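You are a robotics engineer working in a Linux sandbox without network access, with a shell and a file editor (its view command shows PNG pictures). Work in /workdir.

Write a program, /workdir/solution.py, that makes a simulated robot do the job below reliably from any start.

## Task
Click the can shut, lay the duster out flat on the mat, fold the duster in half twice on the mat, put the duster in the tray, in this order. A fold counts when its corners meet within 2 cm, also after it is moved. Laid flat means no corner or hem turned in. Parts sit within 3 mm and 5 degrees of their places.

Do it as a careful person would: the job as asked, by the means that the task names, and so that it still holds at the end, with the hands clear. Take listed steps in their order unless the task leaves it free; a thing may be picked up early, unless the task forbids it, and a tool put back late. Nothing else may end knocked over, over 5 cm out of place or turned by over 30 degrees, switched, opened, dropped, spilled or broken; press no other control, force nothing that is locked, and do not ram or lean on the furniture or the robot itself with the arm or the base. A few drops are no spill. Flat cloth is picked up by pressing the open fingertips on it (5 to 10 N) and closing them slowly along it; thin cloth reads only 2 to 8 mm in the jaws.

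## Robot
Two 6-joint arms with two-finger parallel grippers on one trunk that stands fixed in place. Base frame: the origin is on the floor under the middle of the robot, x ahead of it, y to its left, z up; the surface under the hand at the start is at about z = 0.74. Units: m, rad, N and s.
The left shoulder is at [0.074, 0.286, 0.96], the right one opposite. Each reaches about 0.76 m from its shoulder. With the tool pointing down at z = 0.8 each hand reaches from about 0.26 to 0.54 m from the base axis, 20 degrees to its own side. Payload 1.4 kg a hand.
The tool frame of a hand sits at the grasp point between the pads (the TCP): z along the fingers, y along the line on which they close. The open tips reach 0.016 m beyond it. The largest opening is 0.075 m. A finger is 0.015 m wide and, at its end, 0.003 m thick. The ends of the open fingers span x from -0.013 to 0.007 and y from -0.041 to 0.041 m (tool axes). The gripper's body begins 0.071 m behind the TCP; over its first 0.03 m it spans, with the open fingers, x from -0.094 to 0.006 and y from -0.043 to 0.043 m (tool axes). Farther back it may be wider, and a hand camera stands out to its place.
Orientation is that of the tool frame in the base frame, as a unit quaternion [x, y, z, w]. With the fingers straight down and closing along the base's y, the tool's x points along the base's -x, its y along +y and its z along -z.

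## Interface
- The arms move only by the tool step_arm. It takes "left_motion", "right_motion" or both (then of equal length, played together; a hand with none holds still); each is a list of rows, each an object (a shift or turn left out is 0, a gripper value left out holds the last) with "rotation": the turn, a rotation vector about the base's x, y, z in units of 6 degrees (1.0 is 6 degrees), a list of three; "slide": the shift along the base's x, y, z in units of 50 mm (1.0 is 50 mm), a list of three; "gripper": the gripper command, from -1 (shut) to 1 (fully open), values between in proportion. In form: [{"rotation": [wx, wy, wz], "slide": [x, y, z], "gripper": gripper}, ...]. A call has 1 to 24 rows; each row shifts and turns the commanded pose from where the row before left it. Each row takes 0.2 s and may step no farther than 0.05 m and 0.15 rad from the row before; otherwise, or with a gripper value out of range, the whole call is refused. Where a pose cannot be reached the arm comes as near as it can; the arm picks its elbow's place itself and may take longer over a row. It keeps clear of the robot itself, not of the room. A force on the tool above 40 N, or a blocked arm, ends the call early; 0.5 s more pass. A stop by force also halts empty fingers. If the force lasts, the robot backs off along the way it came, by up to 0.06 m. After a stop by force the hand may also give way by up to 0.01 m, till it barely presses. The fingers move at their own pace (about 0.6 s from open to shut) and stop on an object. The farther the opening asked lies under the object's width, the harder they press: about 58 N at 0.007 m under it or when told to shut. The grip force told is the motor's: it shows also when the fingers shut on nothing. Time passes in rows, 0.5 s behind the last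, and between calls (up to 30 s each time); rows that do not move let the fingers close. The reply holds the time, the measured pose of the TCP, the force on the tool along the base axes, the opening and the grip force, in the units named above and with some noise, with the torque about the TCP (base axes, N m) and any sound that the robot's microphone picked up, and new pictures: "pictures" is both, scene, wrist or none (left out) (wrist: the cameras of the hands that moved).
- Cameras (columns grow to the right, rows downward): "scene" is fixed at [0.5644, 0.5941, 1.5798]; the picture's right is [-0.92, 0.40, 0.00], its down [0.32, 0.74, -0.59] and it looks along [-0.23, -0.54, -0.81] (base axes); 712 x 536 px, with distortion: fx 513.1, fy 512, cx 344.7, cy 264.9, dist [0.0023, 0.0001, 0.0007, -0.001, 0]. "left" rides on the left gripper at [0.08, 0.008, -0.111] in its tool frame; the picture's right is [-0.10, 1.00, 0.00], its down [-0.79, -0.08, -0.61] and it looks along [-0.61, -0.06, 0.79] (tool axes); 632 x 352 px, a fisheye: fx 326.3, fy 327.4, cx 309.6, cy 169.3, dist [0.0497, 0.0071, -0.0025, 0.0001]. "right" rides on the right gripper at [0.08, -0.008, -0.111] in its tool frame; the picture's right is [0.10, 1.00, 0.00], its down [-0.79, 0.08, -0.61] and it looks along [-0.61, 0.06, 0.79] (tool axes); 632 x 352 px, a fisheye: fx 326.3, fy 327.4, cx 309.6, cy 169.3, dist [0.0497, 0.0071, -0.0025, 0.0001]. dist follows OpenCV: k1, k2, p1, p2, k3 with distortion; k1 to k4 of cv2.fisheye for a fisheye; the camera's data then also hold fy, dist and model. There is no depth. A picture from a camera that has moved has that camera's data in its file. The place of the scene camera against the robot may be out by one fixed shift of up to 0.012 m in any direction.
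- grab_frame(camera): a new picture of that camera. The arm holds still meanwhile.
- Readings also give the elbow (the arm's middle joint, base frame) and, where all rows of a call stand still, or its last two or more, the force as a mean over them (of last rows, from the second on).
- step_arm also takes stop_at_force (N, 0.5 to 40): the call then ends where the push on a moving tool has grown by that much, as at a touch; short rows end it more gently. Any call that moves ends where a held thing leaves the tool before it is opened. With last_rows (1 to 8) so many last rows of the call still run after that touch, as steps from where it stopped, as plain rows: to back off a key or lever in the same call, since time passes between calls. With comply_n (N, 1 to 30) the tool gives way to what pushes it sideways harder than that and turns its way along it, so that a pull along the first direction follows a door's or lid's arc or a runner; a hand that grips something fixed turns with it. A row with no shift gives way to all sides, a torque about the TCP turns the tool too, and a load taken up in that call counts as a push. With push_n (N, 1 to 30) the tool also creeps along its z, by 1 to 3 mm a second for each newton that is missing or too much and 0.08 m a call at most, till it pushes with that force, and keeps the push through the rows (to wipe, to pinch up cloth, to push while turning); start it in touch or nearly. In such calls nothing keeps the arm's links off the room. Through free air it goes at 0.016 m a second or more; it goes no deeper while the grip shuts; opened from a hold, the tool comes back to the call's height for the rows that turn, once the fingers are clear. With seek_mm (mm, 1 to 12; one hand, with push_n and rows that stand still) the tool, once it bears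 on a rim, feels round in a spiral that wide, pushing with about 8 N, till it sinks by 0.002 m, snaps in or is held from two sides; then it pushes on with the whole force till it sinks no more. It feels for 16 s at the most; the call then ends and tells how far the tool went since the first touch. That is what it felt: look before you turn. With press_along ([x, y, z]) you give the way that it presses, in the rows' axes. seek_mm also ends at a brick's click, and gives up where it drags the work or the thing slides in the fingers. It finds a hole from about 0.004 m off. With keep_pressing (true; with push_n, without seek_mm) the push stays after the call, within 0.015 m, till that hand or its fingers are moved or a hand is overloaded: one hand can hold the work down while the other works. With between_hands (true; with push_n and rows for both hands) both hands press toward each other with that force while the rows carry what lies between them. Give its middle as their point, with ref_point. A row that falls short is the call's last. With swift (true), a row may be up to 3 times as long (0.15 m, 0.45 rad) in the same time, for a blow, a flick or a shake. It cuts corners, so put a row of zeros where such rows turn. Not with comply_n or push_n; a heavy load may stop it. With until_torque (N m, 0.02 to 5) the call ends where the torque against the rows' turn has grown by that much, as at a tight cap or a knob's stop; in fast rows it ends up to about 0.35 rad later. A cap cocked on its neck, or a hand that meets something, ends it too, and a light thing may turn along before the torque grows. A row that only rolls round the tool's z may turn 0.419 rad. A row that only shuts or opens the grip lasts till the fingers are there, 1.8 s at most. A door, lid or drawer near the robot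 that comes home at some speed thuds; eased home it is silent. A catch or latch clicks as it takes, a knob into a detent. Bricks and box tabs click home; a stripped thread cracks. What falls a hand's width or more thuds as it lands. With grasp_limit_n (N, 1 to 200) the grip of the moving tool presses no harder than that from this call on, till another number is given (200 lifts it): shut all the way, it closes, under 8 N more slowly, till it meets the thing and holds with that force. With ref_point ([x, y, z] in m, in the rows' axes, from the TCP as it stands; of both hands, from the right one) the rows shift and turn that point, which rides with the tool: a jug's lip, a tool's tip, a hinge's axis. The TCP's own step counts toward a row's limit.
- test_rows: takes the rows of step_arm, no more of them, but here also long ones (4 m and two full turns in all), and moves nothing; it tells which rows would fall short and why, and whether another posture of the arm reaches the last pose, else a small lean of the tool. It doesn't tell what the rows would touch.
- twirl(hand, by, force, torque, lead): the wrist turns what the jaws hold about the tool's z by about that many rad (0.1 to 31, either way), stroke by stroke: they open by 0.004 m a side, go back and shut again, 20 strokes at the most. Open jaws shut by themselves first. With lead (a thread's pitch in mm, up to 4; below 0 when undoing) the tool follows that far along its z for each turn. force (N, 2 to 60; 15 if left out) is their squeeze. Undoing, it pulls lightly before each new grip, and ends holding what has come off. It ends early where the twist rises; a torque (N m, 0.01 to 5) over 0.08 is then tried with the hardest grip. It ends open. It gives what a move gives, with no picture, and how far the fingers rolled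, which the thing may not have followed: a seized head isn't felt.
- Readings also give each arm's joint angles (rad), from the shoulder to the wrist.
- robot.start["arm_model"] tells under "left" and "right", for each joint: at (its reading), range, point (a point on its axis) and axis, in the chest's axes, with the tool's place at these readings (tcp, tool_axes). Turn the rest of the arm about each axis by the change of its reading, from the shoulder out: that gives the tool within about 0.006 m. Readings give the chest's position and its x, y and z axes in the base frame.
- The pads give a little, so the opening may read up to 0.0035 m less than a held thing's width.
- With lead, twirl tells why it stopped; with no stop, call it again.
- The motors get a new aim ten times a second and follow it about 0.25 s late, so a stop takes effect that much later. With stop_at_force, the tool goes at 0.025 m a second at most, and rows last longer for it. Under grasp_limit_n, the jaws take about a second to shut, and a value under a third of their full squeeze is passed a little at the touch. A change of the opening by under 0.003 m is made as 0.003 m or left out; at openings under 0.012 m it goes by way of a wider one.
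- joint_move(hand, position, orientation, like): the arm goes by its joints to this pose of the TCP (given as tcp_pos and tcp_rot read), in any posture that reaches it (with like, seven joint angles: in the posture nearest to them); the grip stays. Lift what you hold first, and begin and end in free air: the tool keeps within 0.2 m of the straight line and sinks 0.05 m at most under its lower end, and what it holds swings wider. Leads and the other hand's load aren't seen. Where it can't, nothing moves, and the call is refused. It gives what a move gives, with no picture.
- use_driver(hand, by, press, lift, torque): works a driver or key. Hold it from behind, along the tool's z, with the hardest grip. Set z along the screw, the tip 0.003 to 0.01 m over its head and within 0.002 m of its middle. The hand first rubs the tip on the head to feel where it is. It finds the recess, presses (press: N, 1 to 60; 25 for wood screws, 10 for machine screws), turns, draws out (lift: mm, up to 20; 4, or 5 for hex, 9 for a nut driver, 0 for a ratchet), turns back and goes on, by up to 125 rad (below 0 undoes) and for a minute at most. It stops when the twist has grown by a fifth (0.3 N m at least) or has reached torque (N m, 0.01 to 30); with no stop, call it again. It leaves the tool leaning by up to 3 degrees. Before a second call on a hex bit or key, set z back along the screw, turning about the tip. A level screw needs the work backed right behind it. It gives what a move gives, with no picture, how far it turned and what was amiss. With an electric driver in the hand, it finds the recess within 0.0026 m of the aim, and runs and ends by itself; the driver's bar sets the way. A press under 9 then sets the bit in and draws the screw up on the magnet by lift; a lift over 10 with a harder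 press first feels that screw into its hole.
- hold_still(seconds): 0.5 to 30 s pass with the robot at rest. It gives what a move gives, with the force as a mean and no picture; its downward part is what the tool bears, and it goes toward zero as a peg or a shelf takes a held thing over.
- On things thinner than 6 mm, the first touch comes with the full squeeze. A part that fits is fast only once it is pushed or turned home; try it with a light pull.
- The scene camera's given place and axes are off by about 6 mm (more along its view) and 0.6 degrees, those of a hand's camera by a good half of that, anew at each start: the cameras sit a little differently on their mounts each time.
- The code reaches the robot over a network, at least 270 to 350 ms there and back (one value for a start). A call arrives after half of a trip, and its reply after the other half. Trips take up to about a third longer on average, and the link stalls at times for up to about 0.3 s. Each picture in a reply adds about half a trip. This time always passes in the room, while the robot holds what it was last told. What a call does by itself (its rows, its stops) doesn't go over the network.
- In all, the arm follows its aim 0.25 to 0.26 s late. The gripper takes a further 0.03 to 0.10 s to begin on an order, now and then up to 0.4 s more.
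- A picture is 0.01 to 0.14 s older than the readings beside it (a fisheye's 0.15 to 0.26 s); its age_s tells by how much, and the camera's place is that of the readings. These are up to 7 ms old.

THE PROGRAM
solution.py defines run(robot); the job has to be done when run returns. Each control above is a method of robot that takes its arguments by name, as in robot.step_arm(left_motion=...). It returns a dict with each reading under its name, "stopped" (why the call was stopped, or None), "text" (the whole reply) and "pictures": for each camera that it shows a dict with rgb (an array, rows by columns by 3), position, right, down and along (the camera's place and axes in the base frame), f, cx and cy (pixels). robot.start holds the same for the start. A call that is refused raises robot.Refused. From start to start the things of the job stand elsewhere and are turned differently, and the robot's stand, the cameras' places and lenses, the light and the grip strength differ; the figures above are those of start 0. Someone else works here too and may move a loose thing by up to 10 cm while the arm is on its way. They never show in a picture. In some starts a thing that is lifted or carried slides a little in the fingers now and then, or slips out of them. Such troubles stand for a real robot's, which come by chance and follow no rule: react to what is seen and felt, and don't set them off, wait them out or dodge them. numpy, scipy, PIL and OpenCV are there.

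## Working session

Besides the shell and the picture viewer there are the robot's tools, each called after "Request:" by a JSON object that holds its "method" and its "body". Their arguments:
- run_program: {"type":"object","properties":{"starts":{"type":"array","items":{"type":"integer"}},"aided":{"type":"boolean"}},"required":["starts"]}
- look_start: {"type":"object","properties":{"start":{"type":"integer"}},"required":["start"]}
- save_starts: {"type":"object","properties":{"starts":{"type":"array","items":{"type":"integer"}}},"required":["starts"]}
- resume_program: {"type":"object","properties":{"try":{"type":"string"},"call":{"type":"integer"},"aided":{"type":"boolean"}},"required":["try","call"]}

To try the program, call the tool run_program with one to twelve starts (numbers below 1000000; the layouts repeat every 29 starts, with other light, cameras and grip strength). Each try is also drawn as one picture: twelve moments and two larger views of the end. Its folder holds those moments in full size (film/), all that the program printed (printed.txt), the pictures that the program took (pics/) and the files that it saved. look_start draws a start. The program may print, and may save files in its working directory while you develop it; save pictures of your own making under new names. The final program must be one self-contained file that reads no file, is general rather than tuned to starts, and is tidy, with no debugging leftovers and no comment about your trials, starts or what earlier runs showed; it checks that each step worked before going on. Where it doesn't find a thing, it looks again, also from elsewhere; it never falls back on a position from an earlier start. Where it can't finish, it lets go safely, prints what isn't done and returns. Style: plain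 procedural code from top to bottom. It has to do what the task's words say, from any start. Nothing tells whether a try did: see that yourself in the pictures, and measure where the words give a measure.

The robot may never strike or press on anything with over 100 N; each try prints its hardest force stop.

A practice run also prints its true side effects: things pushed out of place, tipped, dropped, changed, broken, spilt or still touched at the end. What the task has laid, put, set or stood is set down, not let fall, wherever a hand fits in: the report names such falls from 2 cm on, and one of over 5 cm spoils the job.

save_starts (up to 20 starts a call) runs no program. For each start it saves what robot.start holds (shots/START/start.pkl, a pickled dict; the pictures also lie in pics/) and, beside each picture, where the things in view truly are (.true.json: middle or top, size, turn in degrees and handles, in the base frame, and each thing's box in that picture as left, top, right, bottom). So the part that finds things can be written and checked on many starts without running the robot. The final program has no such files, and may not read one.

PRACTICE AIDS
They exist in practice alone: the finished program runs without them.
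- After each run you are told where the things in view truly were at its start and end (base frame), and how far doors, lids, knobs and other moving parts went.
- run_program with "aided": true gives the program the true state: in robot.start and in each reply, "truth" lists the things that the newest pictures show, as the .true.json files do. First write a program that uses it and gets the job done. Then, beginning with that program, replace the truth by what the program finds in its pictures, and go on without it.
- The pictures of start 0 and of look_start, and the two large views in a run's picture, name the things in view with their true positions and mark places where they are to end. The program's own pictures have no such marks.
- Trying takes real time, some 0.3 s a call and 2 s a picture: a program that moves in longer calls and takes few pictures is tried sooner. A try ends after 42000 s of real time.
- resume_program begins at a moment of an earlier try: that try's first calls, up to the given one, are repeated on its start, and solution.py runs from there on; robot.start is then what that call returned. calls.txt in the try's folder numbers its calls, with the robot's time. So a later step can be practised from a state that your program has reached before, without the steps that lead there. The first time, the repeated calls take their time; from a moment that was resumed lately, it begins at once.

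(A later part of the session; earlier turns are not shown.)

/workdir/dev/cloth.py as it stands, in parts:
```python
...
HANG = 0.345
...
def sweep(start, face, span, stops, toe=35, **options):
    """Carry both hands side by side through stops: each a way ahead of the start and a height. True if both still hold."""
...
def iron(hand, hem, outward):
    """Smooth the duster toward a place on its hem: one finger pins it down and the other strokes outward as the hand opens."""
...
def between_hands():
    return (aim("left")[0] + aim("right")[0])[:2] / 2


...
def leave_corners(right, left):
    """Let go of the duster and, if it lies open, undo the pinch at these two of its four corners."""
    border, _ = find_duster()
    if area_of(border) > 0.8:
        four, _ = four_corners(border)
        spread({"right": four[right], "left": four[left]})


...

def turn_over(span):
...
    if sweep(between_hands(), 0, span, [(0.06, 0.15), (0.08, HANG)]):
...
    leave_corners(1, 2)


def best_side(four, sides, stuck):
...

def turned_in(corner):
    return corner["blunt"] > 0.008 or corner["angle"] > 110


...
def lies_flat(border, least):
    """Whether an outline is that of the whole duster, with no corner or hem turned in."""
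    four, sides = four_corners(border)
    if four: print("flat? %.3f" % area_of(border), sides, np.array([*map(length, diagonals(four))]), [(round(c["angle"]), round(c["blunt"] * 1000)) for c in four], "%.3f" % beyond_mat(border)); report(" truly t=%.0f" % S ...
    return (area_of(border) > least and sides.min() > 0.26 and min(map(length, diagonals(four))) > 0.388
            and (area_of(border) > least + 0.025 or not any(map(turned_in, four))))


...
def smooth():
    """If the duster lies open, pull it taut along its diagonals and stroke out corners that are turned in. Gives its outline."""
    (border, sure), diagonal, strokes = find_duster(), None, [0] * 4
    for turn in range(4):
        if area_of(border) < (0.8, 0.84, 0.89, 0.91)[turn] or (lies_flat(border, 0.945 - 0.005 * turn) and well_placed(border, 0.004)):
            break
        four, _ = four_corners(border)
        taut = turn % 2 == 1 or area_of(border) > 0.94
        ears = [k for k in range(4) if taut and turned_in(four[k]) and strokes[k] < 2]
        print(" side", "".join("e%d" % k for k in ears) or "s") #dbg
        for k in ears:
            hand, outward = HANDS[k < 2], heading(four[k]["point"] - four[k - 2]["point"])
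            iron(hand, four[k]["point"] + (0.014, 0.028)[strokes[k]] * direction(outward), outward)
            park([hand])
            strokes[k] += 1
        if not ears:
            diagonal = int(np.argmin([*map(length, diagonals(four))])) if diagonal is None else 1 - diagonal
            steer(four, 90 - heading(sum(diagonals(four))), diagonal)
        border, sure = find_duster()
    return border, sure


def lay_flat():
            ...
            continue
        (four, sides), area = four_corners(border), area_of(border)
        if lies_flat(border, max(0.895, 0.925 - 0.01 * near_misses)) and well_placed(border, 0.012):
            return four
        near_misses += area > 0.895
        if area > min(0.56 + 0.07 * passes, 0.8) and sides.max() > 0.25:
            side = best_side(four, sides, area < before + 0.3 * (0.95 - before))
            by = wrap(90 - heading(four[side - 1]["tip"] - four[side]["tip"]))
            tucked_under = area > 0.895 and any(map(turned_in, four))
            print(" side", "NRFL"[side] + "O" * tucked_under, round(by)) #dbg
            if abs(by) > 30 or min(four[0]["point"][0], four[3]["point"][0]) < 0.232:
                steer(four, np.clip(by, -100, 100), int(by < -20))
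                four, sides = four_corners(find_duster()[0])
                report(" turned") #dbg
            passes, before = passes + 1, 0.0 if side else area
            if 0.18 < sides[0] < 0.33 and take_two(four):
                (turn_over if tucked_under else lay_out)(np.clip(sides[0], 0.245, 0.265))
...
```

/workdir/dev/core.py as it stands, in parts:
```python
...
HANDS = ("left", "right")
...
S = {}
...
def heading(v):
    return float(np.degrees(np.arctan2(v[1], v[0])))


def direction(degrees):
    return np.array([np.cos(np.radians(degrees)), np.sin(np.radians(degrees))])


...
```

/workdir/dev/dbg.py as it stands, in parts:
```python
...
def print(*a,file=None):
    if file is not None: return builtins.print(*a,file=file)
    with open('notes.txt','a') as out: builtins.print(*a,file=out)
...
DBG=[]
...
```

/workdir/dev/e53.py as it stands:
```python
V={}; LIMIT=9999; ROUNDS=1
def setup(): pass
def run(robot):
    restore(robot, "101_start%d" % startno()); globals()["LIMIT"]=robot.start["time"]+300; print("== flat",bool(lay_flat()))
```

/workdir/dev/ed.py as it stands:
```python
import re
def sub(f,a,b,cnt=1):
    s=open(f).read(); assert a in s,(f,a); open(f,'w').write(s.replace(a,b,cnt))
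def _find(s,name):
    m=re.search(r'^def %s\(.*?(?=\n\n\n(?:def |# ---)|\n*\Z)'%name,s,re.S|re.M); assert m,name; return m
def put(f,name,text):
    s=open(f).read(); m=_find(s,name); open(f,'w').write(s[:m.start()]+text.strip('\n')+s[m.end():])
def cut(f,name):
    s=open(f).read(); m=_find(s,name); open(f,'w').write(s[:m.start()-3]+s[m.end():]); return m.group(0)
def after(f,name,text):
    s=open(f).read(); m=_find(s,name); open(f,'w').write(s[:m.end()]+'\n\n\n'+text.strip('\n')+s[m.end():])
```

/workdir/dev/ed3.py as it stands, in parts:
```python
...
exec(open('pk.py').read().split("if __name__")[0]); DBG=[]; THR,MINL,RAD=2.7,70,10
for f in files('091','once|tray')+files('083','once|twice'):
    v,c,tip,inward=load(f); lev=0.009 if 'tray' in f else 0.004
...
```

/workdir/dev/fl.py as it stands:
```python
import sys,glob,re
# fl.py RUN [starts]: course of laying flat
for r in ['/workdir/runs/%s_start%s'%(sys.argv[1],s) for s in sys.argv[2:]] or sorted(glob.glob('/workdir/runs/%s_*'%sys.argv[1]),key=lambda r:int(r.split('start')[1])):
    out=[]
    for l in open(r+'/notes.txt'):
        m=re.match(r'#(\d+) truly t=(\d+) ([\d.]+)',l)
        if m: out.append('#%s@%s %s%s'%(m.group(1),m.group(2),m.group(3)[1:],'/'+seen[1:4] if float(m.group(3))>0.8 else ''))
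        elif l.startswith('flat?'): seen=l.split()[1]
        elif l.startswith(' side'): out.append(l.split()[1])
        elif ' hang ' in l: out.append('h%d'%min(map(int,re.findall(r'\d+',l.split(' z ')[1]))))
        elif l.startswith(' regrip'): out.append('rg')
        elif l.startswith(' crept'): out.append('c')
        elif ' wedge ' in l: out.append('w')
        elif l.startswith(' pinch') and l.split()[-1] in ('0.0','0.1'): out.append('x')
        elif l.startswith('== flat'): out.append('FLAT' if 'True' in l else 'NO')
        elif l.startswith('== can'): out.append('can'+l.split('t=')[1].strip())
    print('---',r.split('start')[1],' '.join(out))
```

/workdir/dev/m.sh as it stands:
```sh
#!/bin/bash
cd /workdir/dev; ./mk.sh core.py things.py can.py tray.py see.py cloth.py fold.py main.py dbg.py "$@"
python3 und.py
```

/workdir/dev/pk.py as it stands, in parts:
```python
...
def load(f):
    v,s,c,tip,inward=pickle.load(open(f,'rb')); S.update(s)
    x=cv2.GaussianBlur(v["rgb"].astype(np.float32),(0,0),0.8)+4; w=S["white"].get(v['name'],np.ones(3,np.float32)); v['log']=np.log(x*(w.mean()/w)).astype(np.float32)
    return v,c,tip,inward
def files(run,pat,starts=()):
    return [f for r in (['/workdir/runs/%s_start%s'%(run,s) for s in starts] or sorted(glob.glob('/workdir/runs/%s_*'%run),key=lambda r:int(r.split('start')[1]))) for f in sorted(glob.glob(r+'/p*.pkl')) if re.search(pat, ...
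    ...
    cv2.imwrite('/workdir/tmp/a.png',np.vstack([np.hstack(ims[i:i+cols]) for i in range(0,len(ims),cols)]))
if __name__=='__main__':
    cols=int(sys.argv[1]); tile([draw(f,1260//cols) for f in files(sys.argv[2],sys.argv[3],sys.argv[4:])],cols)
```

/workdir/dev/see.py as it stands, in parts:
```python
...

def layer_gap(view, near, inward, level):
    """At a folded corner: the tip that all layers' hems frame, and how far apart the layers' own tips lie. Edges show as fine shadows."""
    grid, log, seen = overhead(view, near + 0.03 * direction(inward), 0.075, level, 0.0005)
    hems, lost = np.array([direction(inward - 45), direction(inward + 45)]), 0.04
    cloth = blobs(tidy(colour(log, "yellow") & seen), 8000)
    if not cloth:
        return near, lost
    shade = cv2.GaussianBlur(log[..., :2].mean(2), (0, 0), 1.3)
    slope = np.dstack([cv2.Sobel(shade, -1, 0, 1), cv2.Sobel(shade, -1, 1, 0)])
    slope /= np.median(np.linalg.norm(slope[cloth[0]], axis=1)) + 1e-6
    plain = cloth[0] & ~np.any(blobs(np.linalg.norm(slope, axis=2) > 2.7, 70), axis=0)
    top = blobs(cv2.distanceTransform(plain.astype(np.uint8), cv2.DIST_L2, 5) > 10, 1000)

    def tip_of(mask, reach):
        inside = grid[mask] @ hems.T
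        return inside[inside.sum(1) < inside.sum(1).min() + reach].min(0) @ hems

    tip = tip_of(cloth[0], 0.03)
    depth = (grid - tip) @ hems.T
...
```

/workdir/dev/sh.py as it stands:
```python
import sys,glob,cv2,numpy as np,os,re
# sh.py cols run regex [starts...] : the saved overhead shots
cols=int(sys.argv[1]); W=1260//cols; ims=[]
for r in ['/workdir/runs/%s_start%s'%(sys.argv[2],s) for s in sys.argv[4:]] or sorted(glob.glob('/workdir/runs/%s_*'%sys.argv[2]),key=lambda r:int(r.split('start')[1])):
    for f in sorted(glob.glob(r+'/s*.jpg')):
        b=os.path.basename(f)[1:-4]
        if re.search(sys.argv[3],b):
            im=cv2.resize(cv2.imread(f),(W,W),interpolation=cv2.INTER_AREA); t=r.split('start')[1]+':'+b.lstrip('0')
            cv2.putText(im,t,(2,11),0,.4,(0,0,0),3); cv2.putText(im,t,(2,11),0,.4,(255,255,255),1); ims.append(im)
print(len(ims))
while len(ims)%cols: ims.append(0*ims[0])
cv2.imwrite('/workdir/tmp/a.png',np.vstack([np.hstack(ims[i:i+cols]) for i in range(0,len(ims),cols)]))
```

View /workdir/tmp/a.png

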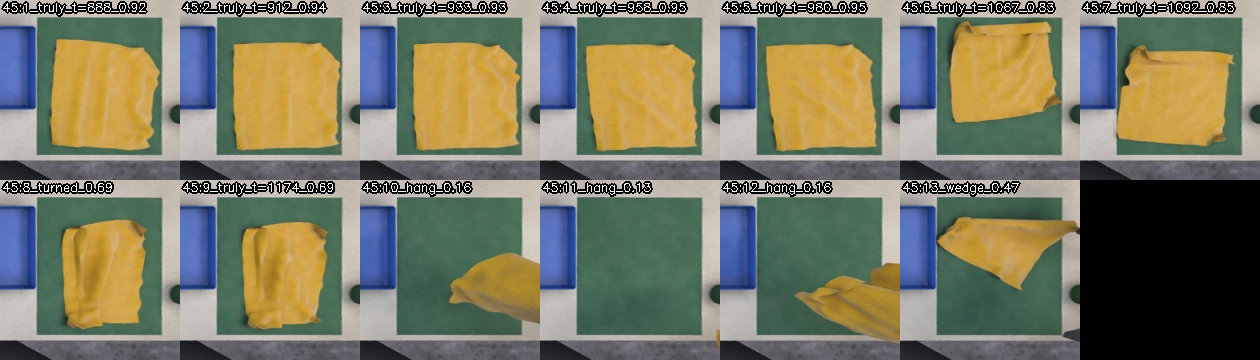

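```bash
cd /workdir/dev && python3 - <<'E'
exec(open('ed.py').read())
put('cloth.py','turn_over','''
def turn_over(span):
    """Let the duster hang from two corners and draw it flat away from the robot, so that its other face is up."""
    start = np.array([0.27, S["mat"][1]])
    if sweep(between_hands(), 0, span, [(0.06, 0.15), (0.08, HANG)]):
        sweep(start, 0, span, [(0.0, HANG)])
        sweep(start, 0, span, [(0.0, 0.26), (0.08, 0.18), (0.23, 0.08), (0.32, 0.035), (0.37, 0.012)])
    leave_corners(1, 2)
''')
sub('e53.py','+420','+300')
E
./m.sh e53.py
```

```text
dups ['play', 'fold_once', 'run', 'report', 'pairs']
shadow cloth in layer_gap
undefined run {'refusal'}
```

Request:
{"method": "resume_program", "body": {"try": "101_start45", "call": 396, "aided": true}}

```text
start 45: the program ran to its end; ended at 1271 s after 169 calls; force stops 0; side effects: none; picture: runs/105_start45/film.png
truly, at the start (base frame, m): wax can middle [0.38, -0.133, 0.759], turned 4.0 degrees; wax can lid middle [0.343, -0.285, 0.746], turned 61.0 degrees; duster middle [0.525, -0.232, 0.756], its own corners [[0.46, -0.195, 0.741], [0.428, -0.286, 0.751], [0.578, -0.216, 0.741], [0.534, -0.131, 0.741]], 29% lying open; mat top [0.46, 0.055, 0.74], turned -90.0 degrees; tray top [0.555, 0.282, 0.744], turned -115.0 degrees; crayon middle [0.371, -0.411, 0.748], turned -20.0 degrees; tray middle [0.555, 0.282, 0.755], turned -115.0 degrees
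truly, at the end (base frame, m): wax can middle [0.383, -0.166, 0.759], turned 5.0 degrees; wax can lid middle [0.383, -0.166, 0.777], turned 73.0 degrees; duster middle [0.408, 0.052, 0.745], its own corners [[0.546, -0.083, 0.756], [0.513, 0.179, 0.77], [0.309, 0.189, 0.759], [0.313, -0.074, 0.772]], 80% lying open; mat top [0.46, 0.055, 0.74], turned -90.0 degrees; tray top [0.513, 0.373, 0.744], turned -89.0 degrees; crayon middle [0.371, -0.411, 0.748], turned -20.0 degrees; tray middle [0.513, 0.373, 0.755], turned -89.0 degrees; blue shorts middle [0.475, -0.675, 0.766], its own corners (two of the hem, then the upper outer ends) [[0.503, -0.598, 0.741], [0.511, -0.775, 0.741], [0.47, -0.664, 0.761], [0.5, -0.655, 0.768]], the middle of its top edge [0.515, -0.604, 0.765], 21% lying open
```

```bash
cd /workdir/dev; python3 fl.py 105; cat ../runs/105_*/printed.txt | tail -5; python3 sh.py 7 105 .; grep -E "^flat" ../runs/105_*/notes.txt | tail -6
```

```text
--- 45 #1@888 .92/.90 s #2@911 .94/.92 e1 #3@932 .93/.91 s #4@955 .95/.92 e1 #5@976 .94/.91 NO #6@1062 .86/.84 s #7@1088 .87/.84 L #9@1172 .75 L NO
10
flat? 0.914 [0.281 0.249 0.268 0.292] [0.395 0.365] [(72, 4), (180, 20), (95, 2), (94, 3)] -0.013
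flat? 0.923 [0.271 0.236 0.306 0.291] [0.408 0.366] [(95, 1), (122, 0), (92, 3), (96, 3)] -0.014
flat? 0.912 [0.273 0.236 0.297 0.29 ] [0.407 0.359] [(92, 2), (129, 0), (92, 3), (96, 3)] -0.014
flat? 0.843 [0.298 0.226 0.276 0.26 ] [0.357 0.379] [(88, 0), (91, 7), (108, 5), (94, 5)] 0.032
flat? 0.840 [0.295 0.229 0.288 0.254] [0.354 0.383] [(107, 2), (74, 9), (109, 5), (93, 6)] -0.006
flat? 0.739 [0.229 0.248 0.218 0.269] [0.341 0.344] [(66, 2), (116, 2), (109, 2), (180, 20)] -0.016
```

View /workdir/tmp/a.png

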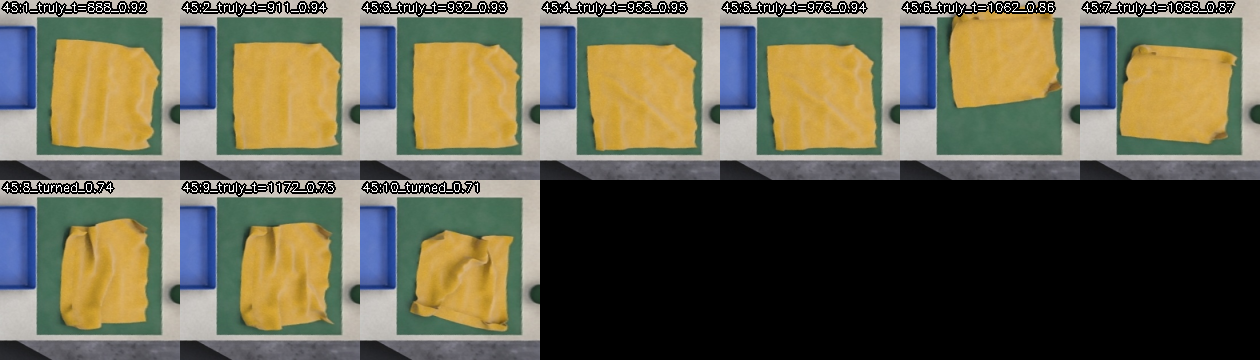

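```bash
cd /workdir/dev && python3 - <<'E'
exec(open('ed.py').read())
put('cloth.py','turn_over','''
def turn_over(span):
    """Let the duster hang from two corners and draw it flat away from the robot, so that its other face is up."""
    start = np.array([0.27, S["mat"][1]])
    if sweep(between_hands(), 0, span, [(0.06, 0.15), (0.08, HANG)]):
        sweep(start, 0, span, [(0.0, HANG)])
        sweep(start, 0, span, [(0.0, 0.26), (0.08, 0.18)])
        sweep(start, 0, span + 0.018, [(0.23, 0.08), (0.3, 0.035), (0.34, 0.012)], 98)
    leave_corners(1, 2)
''')
put('cloth.py','turned_in','''
def spoke(four, k):
    """The outline's middle, and from there the heading of a corner's true place and how far out the corner reaches."""
    middle = (four[k - 1]["point"] + four[k - 3]["point"]) / 2
    outward = heading(four[k - 3]["point"] - four[k - 1]["point"]) - 90
    return middle, outward, (four[k]["point"] - middle) @ direction(outward)


def turned_in(four):
    return [k for k, corner in enumerate(four) if corner["blunt"] > 0.008 or corner["angle"] > 110 or spoke(four, k)[2] < 0.182]
''')
sub('cloth.py','not any(map(turned_in, four))','not turned_in(four)')
sub('cloth.py','area > 0.895 and any(map(turned_in, four))','area > 0.895 and bool({1, 2} & {(k - side) % 4 for k in turned_in(four)})')
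sub('cloth.py','''[k for k in range(4) if taut and turned_in(four[k]) and strokes[k] < 2]''','''[k for k in turned_in(four) if taut and strokes[k] < 2]''')
sub('cloth.py','''            hand, outward = HANDS[k < 2], heading(four[k]["point"] - four[k - 2]["point"])
            iron(hand, four[k]["point"] + (0.014, 0.028)[strokes[k]] * direction(outward), outward)''','''            hand, (middle, outward, reach) = HANDS[k < 2], spoke(four, k)
            iron(hand, middle + (reach + (0.012, 0.026)[strokes[k]]) * direction(outward), outward)''')
sub('cloth.py','(0.8, 0.84, 0.89, 0.91)','(0.8, 0.82, 0.87, 0.9)')
E
./m.sh e53.py
```

```text
dups ['play', 'fold_once', 'run', 'report', 'pairs']
shadow spoke in find_disc
shadow cloth in layer_gap
undefined run {'refusal'}
```

Request:
{"method": "resume_program", "body": {"try": "101_start45", "call": 396, "aided": true}}

```text
start 45: the program ran to its end; ended at 1397 s after 219 calls; force stops 0; side effects: buffing cloth is still touched; picture: runs/106_start45/film.png
truly, at the start (base frame, m): wax can middle [0.38, -0.133, 0.759], turned 4.0 degrees; wax can lid middle [0.343, -0.285, 0.746], turned 61.0 degrees; duster middle [0.525, -0.232, 0.756], its own corners [[0.46, -0.195, 0.741], [0.428, -0.286, 0.751], [0.578, -0.216, 0.741], [0.534, -0.131, 0.741]], 29% lying open; mat top [0.46, 0.055, 0.74], turned -90.0 degrees; tray top [0.555, 0.282, 0.744], turned -115.0 degrees; crayon middle [0.371, -0.411, 0.748], turned -20.0 degrees; tray middle [0.555, 0.282, 0.755], turned -115.0 degrees
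truly, at the end (base frame, m): wax can middle [0.383, -0.166, 0.759], turned 5.0 degrees; wax can lid middle [0.383, -0.166, 0.777], turned 73.0 degrees; duster middle [0.427, 0.067, 0.743], its own corners [[0.296, -0.075, 0.758], [0.57, -0.066, 0.76], [0.557, 0.223, 0.741], [0.287, 0.188, 0.76]], 93% lying open; mat top [0.46, 0.055, 0.74], turned -90.0 degrees; tray top [0.513, 0.373, 0.744], turned -89.0 degrees; tray middle [0.513, 0.373, 0.755], turned -89.0 degrees; crayon middle [0.371, -0.411, 0.748], turned -20.0 degrees
```

```bash
cd /workdir/dev; python3 fl.py 106; cat ../runs/106_*/printed.txt | tail -5; python3 sh.py 7 106 .; grep -E "^flat" ../runs/106_*/notes.txt | tail -6; grep turn_over ../runs/106_*/log.txt | sed 's/  */ /g' | tail -3
```

```text
--- 45 #1@888 .92/.90 s #2@913 .95/.92 e1 #3@934 .92/.90 s #4@959 .94/.91 e0e1 #5@1005 .92/.89 NO #6@1077 .83/.79 L #8@1183 .93/.90 s #9@1205 .93/.89 e0e1 #10@1252 .92/.89 s #11@1276 .91/.88 L NO
12
flat? 0.895 [0.266 0.235 0.299 0.287] [0.398 0.365] [(100, 1), (99, 3), (92, 3), (92, 4)] -0.014
flat? 0.798 [0.295 0.255 0.254 0.248] [0.339 0.395] [(96, 1), (25, 0), (117, 1), (93, 6)] -0.015
flat? 0.900 [0.274 0.259 0.276 0.291] [0.368 0.393] [(122, 0), (86, 6), (98, 5), (95, 5)] 0.011
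flat? 0.899 [0.279 0.251 0.272 0.289] [0.372 0.382] [(125, 0), (84, 6), (98, 5), (100, 4)] 0.003
flat? 0.894 [0.29  0.273 0.276 0.289] [0.401 0.378] [(48, 0), (78, 8), (99, 6), (99, 4)] 0.008
flat? 0.883 [0.298 0.284 0.254 0.29 ] [0.386 0.396] [(54, 0), (74, 5), (100, 6), (97, 3)] -0.017
1052 sweep<turn_over l [272 180 346] d[-2 4 -1] y-35 p28 r1.9 f[ 2 -1 1] o1.4 r [269 -76 339] d[ 1 -5 6] y38 p27 r6.5 f[2 3 2] o2.2 
1055 sweep<turn_over l [350 177 179] d[0 6 1] y-35 p1 r-1.2 f[-3 1 -1] o1.4 r [349 -85 169] d[ 1 3 11] y35 p-1 r0.6 f[-2 -1 -1] o2.2 
1059 sweep<turn_over l [607 185 11] d[3 8 1] y-98 p2 r11.9 f[-1 0 2] o1.4 r [611 -87 3] d[-1 -4 9] y-262 p4 r-22.4 f[0 1 1] o2.2 
```

View /workdir/tmp/a.png

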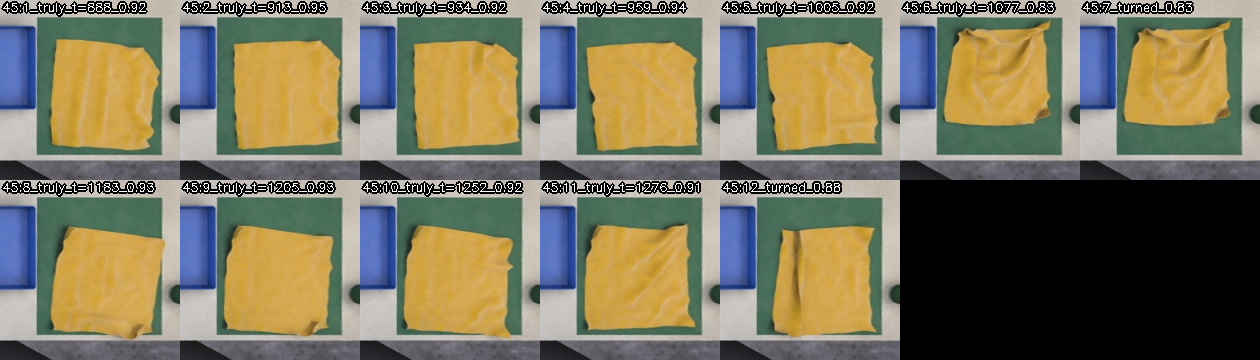

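```bash
cd /workdir/dev && cat > ed4.py <<'E'
import sys
exec(open('pk.py').read().split("if __name__")[0]); DBG=[]
src=open('see.py').read(); src=src[src.index('def layer_gap'):]
F=[f for run in '083,091,100,101'.split(',')+sys.argv[1:] for f in files(run,'once|tray' if run=='091' else 'once' if run=='083' else 'once|twice|tray',[])]
variants={'base':src}
for k in (0.3,0.45): variants['dir%.2f'%k]=src.replace("np.linalg.norm(slope, axis=2) > 2.7","(np.linalg.norm(slope, axis=2) > 2.7) & (np.abs(slope @ direction(inward)) > %f*np.linalg.norm(slope, axis=2))"%k)
variants['low']=variants['dir0.30'].replace('> 2.7','> 2.4')
R={k:[] for k in variants}; T=[]
for f in F:
    v,c,tip,inward=load(f); lev=0.012 if 'tray' in f else 0.007 if 'twice' in f else 0.003
    near=c[np.linalg.norm(c[:,:2]-tip,axis=1)<0.12]; T.append(np.linalg.norm(near[:,None,:2]-near[None,:,:2],axis=2).max()*1000)
    for k,s in variants.items(): exec(s); R[k].append(layer_gap(v,tip,inward,lev)[1]*1000)
T=np.array(T); print(len(T))
for k,r in R.items():
    r=np.array(r); print(k,'rms %.1f'%np.sqrt(np.mean((r-T)[T<30]**2)),'false rej',['%d:%d'%e for e in zip(T,r) if e[0]<19 and e[1]>18.5],'false acc',['%d:%d'%e for e in zip(T,r) if e[0]>20 and e[1]<18.5])
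E
python3 ed4.py
```

```text
124
base rms 5.8 false rej ['11:24', '16:20', '17:18', '18:23', '16:22', '4:29', '18:18', '7:26'] false acc ['24:15', '24:0', '32:7', '22:14']
dir0.30 rms 5.5 false rej ['16:20', '17:18', '18:23', '18:18'] false acc ['23:0', '24:16', '24:0', '32:7', '22:14']
dir0.45 rms 5.6 false rej ['16:20', '17:18', '18:23', '18:18'] false acc ['23:0', '24:0', '32:7', '22:14']
low rms 4.5 false rej ['16:20', '17:18', '18:23', '18:18'] false acc ['24:16', '32:7', '22:14']
```

```bash
cd /workdir/dev; wc -l core.py things.py can.py tray.py see.py cloth.py fold.py main.py dbg.py e51.py; cat m.sh mk.sh; cat ed.py
```

```text
  604 core.py
  110 things.py
  143 can.py
   67 tray.py
  145 see.py
  432 cloth.py
  214 fold.py
   69 main.py
   90 dbg.py
    2 e51.py
 1876 total
#!/bin/bash
cd /workdir/dev; ./mk.sh core.py things.py can.py tray.py see.py cloth.py fold.py main.py dbg.py "$@"
python3 und.py
#!/bin/bash
cd /workdir/dev; cat "$@" > ../solution.py; python3 - <<'P'
import ast,builtins,collections
src=open('/workdir/solution.py').read(); t=ast.parse(src)
c=collections.Counter(n.name for n in t.body if isinstance(n,ast.FunctionDef))
print('dups',[k for k,v in c.items() if v>1])
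g={}; exec(src,g)
import symtable
def walk(s):
    for y in s.get_symbols():
        if y.is_global() and y.is_referenced() and y.get_name() not in g and not hasattr(builtins,y.get_name()): print('undefined',y.get_name(),'in',s.get_name())
        if s.get_type()=='function' and y.is_local() and y.get_name() in c: print('shadow',y.get_name(),'in',s.get_name())
    for k in s.get_children(): walk(k)
walk(symtable.symtable(src,'s','exec'))
P
import re
def sub(f,a,b,cnt=1):
    s=open(f).read(); assert a in s,(f,a); open(f,'w').write(s.replace(a,b,cnt))
def _find(s,name):
    m=re.search(r'^def %s\(.*?(?=\n\n\n(?:def |# ---)|\n*\Z)'%name,s,re.S|re.M); assert m,name; return m
def put(f,name,text):
    s=open(f).read(); m=_find(s,name); open(f,'w').write(s[:m.start()]+text.strip('\n')+s[m.end():])
def cut(f,name):
    s=open(f).read(); m=_find(s,name); open(f,'w').write(s[:m.start()-3]+s[m.end():]); return m.group(0)
def after(f,name,text):
    s=open(f).read(); m=_find(s,name); open(f,'w').write(s[:m.end()]+'\n\n\n'+text.strip('\n')+s[m.end():])
```

```bash
cd /workdir/dev; cat see.py
```

```text
# ---------------------------------------------------------------- seeing the duster

HEM = 0.297
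STEP = 0.002


def covered(view):
    """The pixels that the robot itself fills."""
    log = view["log"]
    mask = tidy((np.ptp(log, axis=2) < 0.22) & (log.max(2) < 4.3), 5).astype(np.uint8)
    if view["name"] == "scene":
        return mask
    points = project(view, hand_points(*to_true(view["name"], view["pivot"], view["tool"]), view["opening"]))
    fingers = points[:30].reshape(5, 2, 3, 2)
    for part in (fingers[:, 0], fingers[:, 1], fingers[4]):
        cv2.fillConvexPoly(mask, cv2.convexHull(part.reshape(-1, 2).astype(np.int32)), 1)
    return cv2.dilate(mask, np.ones((9, 9), np.uint8))


def duster_borders(view, centre, half, level=0.003):
    """The outlines of the duster's visible parts, largest first: points anticlockwise in even steps, and which are not hidden."""
    cell = 0.0015 if half > 0.2 else 0.001
    grid, log, seen = overhead(view, centre, half, level, cell)
    hidden = ~seen | (overhead(dict(view, log=covered(view)), centre, half, level, cell)[1] > 0)
    hidden[[0, -1]] = hidden[:, [0, -1]] = True
    hidden = cv2.dilate(hidden.astype(np.uint8), np.ones((5, 5), np.uint8)) > 0
    borders = []
    for part in blobs(tidy(colour(log, "yellow") & seen), 0.0005 / cell ** 2):
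        columns, rows = max(cv2.findContours(part.astype(np.uint8), cv2.RETR_EXTERNAL, cv2.CHAIN_APPROX_NONE)[0], key=len)[:, 0].T
        points = sum(np.roll(grid[rows, columns], k, axis=0) for k in (-1, 0, 1)) / 3
        walked = np.r_[0, np.cumsum(np.linalg.norm(np.diff(points, axis=0), axis=1))]
        picks = np.searchsorted(walked, np.arange(0, walked[-1], STEP))
        if cv2.contourArea(points.astype(np.float32), True) < 0:
            picks = picks[::-1]
        borders.append((points[picks], ~hidden[rows, columns][picks]))
    return borders


def duster_border(view, centre, half, level=0.003):
    return (duster_borders(view, centre, half, level) or [(np.zeros((0, 2)), np.zeros(0, bool))])[0]


def hem_from(border, sure, start, way):
    """The straight stretch of outline that leaves a point: a point on it, its direction and its length."""
    found = border[start], unit(border[(start + 10 * way) % len(border)] - border[start]), 0.0
    for reach in (0.025, 0.04, 0.06, 0.08, 0.12, 0.16, 0.2, 0.25):
        picks = (start + way * np.arange(4, int(reach / STEP))) % len(border)
        middle = border[picks].mean(0)
        along, across = np.linalg.svd(border[picks] - middle, full_matrices=False)[2]
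        if not sure[picks].all() or np.abs((border[picks] - middle) @ across).max() > 0.002 + 0.025 * reach:
            break
        found = (middle, along * np.sign(along @ found[1]), reach) if reach < 0.1 else found[:2] + (reach,)
    return found


def corners_of(border, sure):
    """The outline's tips. Ways and hems are the directions and straight lengths to the right and left, seen from outside."""
    ahead, behind = np.roll(border, -10, axis=0) - border, np.roll(border, 10, axis=0) - border
    angles = np.degrees(np.arctan2(behind[:, 1], behind[:, 0]) - np.arctan2(ahead[:, 1], ahead[:, 0])) % 360
    sharpest = np.min([np.roll(angles, k) for k in range(-7, 8)], axis=0) if len(border) else angles
    corners = []
    for i in np.nonzero((angles == sharpest) & (angles < 140) & sure)[0]:
        (a, right, hem_a), (b, left, hem_b) = hem_from(border, sure, i, 1), hem_from(border, sure, i, -1)
        angle, tip = (heading(left) - heading(right)) % 360, border[i]
        if 60 < angle < 120 and min(hem_a, hem_b) > 0:
            tip = a + right * np.linalg.solve(np.c_[right, -left], b - a)[0]
        blunt = np.linalg.norm(border - tip, axis=1).min()
        corners.append({"tip": tip, "point": border[i], "angle": angle, "inward": heading(right) + angle / 2, "ways": (right, left),
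                        "hems": (hem_a, hem_b), "blunt": blunt, "clean": abs(angle - 90) < 15 and min(hem_a, hem_b) > 0.03 and blunt < 0.008})
    return corners


def corners_in(view, centre, half, level=0.003):
    return [corner for part in duster_borders(view, centre, half, level) for corner in corners_of(*part)]


def area_of(border):
    """An outline's area as a share of the whole duster's."""
    return cv2.contourArea(border.astype(np.float32)) / HEM ** 2 if len(border) else 0.0


def corner_at(border, sure, point, inward):
    """The corner at a point of an outline; where the outline is round, a blunt one stands in."""
    near = [c for c in corners_of(border, sure) if length(c["point"] - point) < 0.012 and abs(wrap(c["inward"] - inward)) < 50]
    blunt = {"tip": point, "point": point, "angle": 180, "inward": inward, "ways": (direction(inward - 45), direction(inward + 45)),
             "hems": (0, 0), "blunt": 0.02, "clean": False}
    return min(near, key=lambda c: length(c["point"] - point), default=blunt)


def outermost(parts, outward, centre=(0, 0), reach=np.inf):
    """The visible corner that stands out farthest in a direction, within reach of a point, or None."""
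    found = []
    for border, sure in parts:
        points = border[sure & (np.linalg.norm(border - centre, axis=1) < reach)]
        if len(points):
            found.append(corner_at(border, sure, points[np.argmax(points @ direction(outward))], outward + 180))
    return max(found, key=lambda c: c["point"] @ direction(outward), default=None)


def four_corners(border, face=0.0):
    """The outline's corners toward near right, far right, far left and near left, and the sides that end at them."""
    if not len(border):
        return None, np.zeros(4)
    four = [outermost([(border, np.ones(len(border), bool))], face + outward) for outward in (-135, -45, 45, 135)]
    return four, np.array([length(four[k]["tip"] - four[k - 1]["tip"]) for k in range(4)])


def beyond_mat(border):
    """How far an outline reaches over the mat's edge."""
    x, y, turn, a, b = S["mat"]
    return float((np.abs((border - [x, y]) @ rot([0, 0, turn])[:2, :2]) - [a, b]).max())


def layer_gap(view, near, inward, level):
    """At a folded corner: the tip that all layers' hems frame, and how far apart the layers' own tips lie. Edges show as fine shadows."""
    grid, log, seen = overhead(view, near + 0.03 * direction(inward), 0.075, level, 0.0005)
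    hems, lost = np.array([direction(inward - 45), direction(inward + 45)]), 0.04
    cloth = blobs(tidy(colour(log, "yellow") & seen), 8000)
    if not cloth:
        return near, lost
    shade = cv2.GaussianBlur(log[..., :2].mean(2), (0, 0), 1.3)
    slope = np.dstack([cv2.Sobel(shade, -1, 0, 1), cv2.Sobel(shade, -1, 1, 0)])
    slope /= np.median(np.linalg.norm(slope[cloth[0]], axis=1)) + 1e-6
    plain = cloth[0] & ~np.any(blobs(np.linalg.norm(slope, axis=2) > 2.7, 70), axis=0)
    top = blobs(cv2.distanceTransform(plain.astype(np.uint8), cv2.DIST_L2, 5) > 10, 1000)

    def tip_of(mask, reach):
        inside = grid[mask] @ hems.T
        return inside[inside.sum(1) < inside.sum(1).min() + reach].min(0) @ hems

    tip = tip_of(cloth[0], 0.03)
    depth = (grid - tip) @ hems.T
    inner = (cv2.erode(cloth[0].astype(np.uint8), np.ones((21, 21), np.uint8)) > 0) & (depth.min(2) > 0.026) & (depth.sum(2) < 0.1)
    flap = (np.abs(slope[inner] @ direction(inward)) > 3.5).sum()
    DBG[:] = grid, log, top and top[0], ~plain, flap, [] #dbg
    if not top or flap > 200:
        return tip, lost
    tips = [tip_of(top[0], 0.008) - 0.011 * direction(inward)]
    for k, short in enumerate(hems @ (tips[0] - tip)):
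        if short > 0.007:
            tips.append(tip_of(cloth[0] & (depth[..., k] < short - 0.004), 0.004))
    DBG[5] = tips #dbg
    return tip, max(length(a - b) for a in tips for b in tips + [tip])
```

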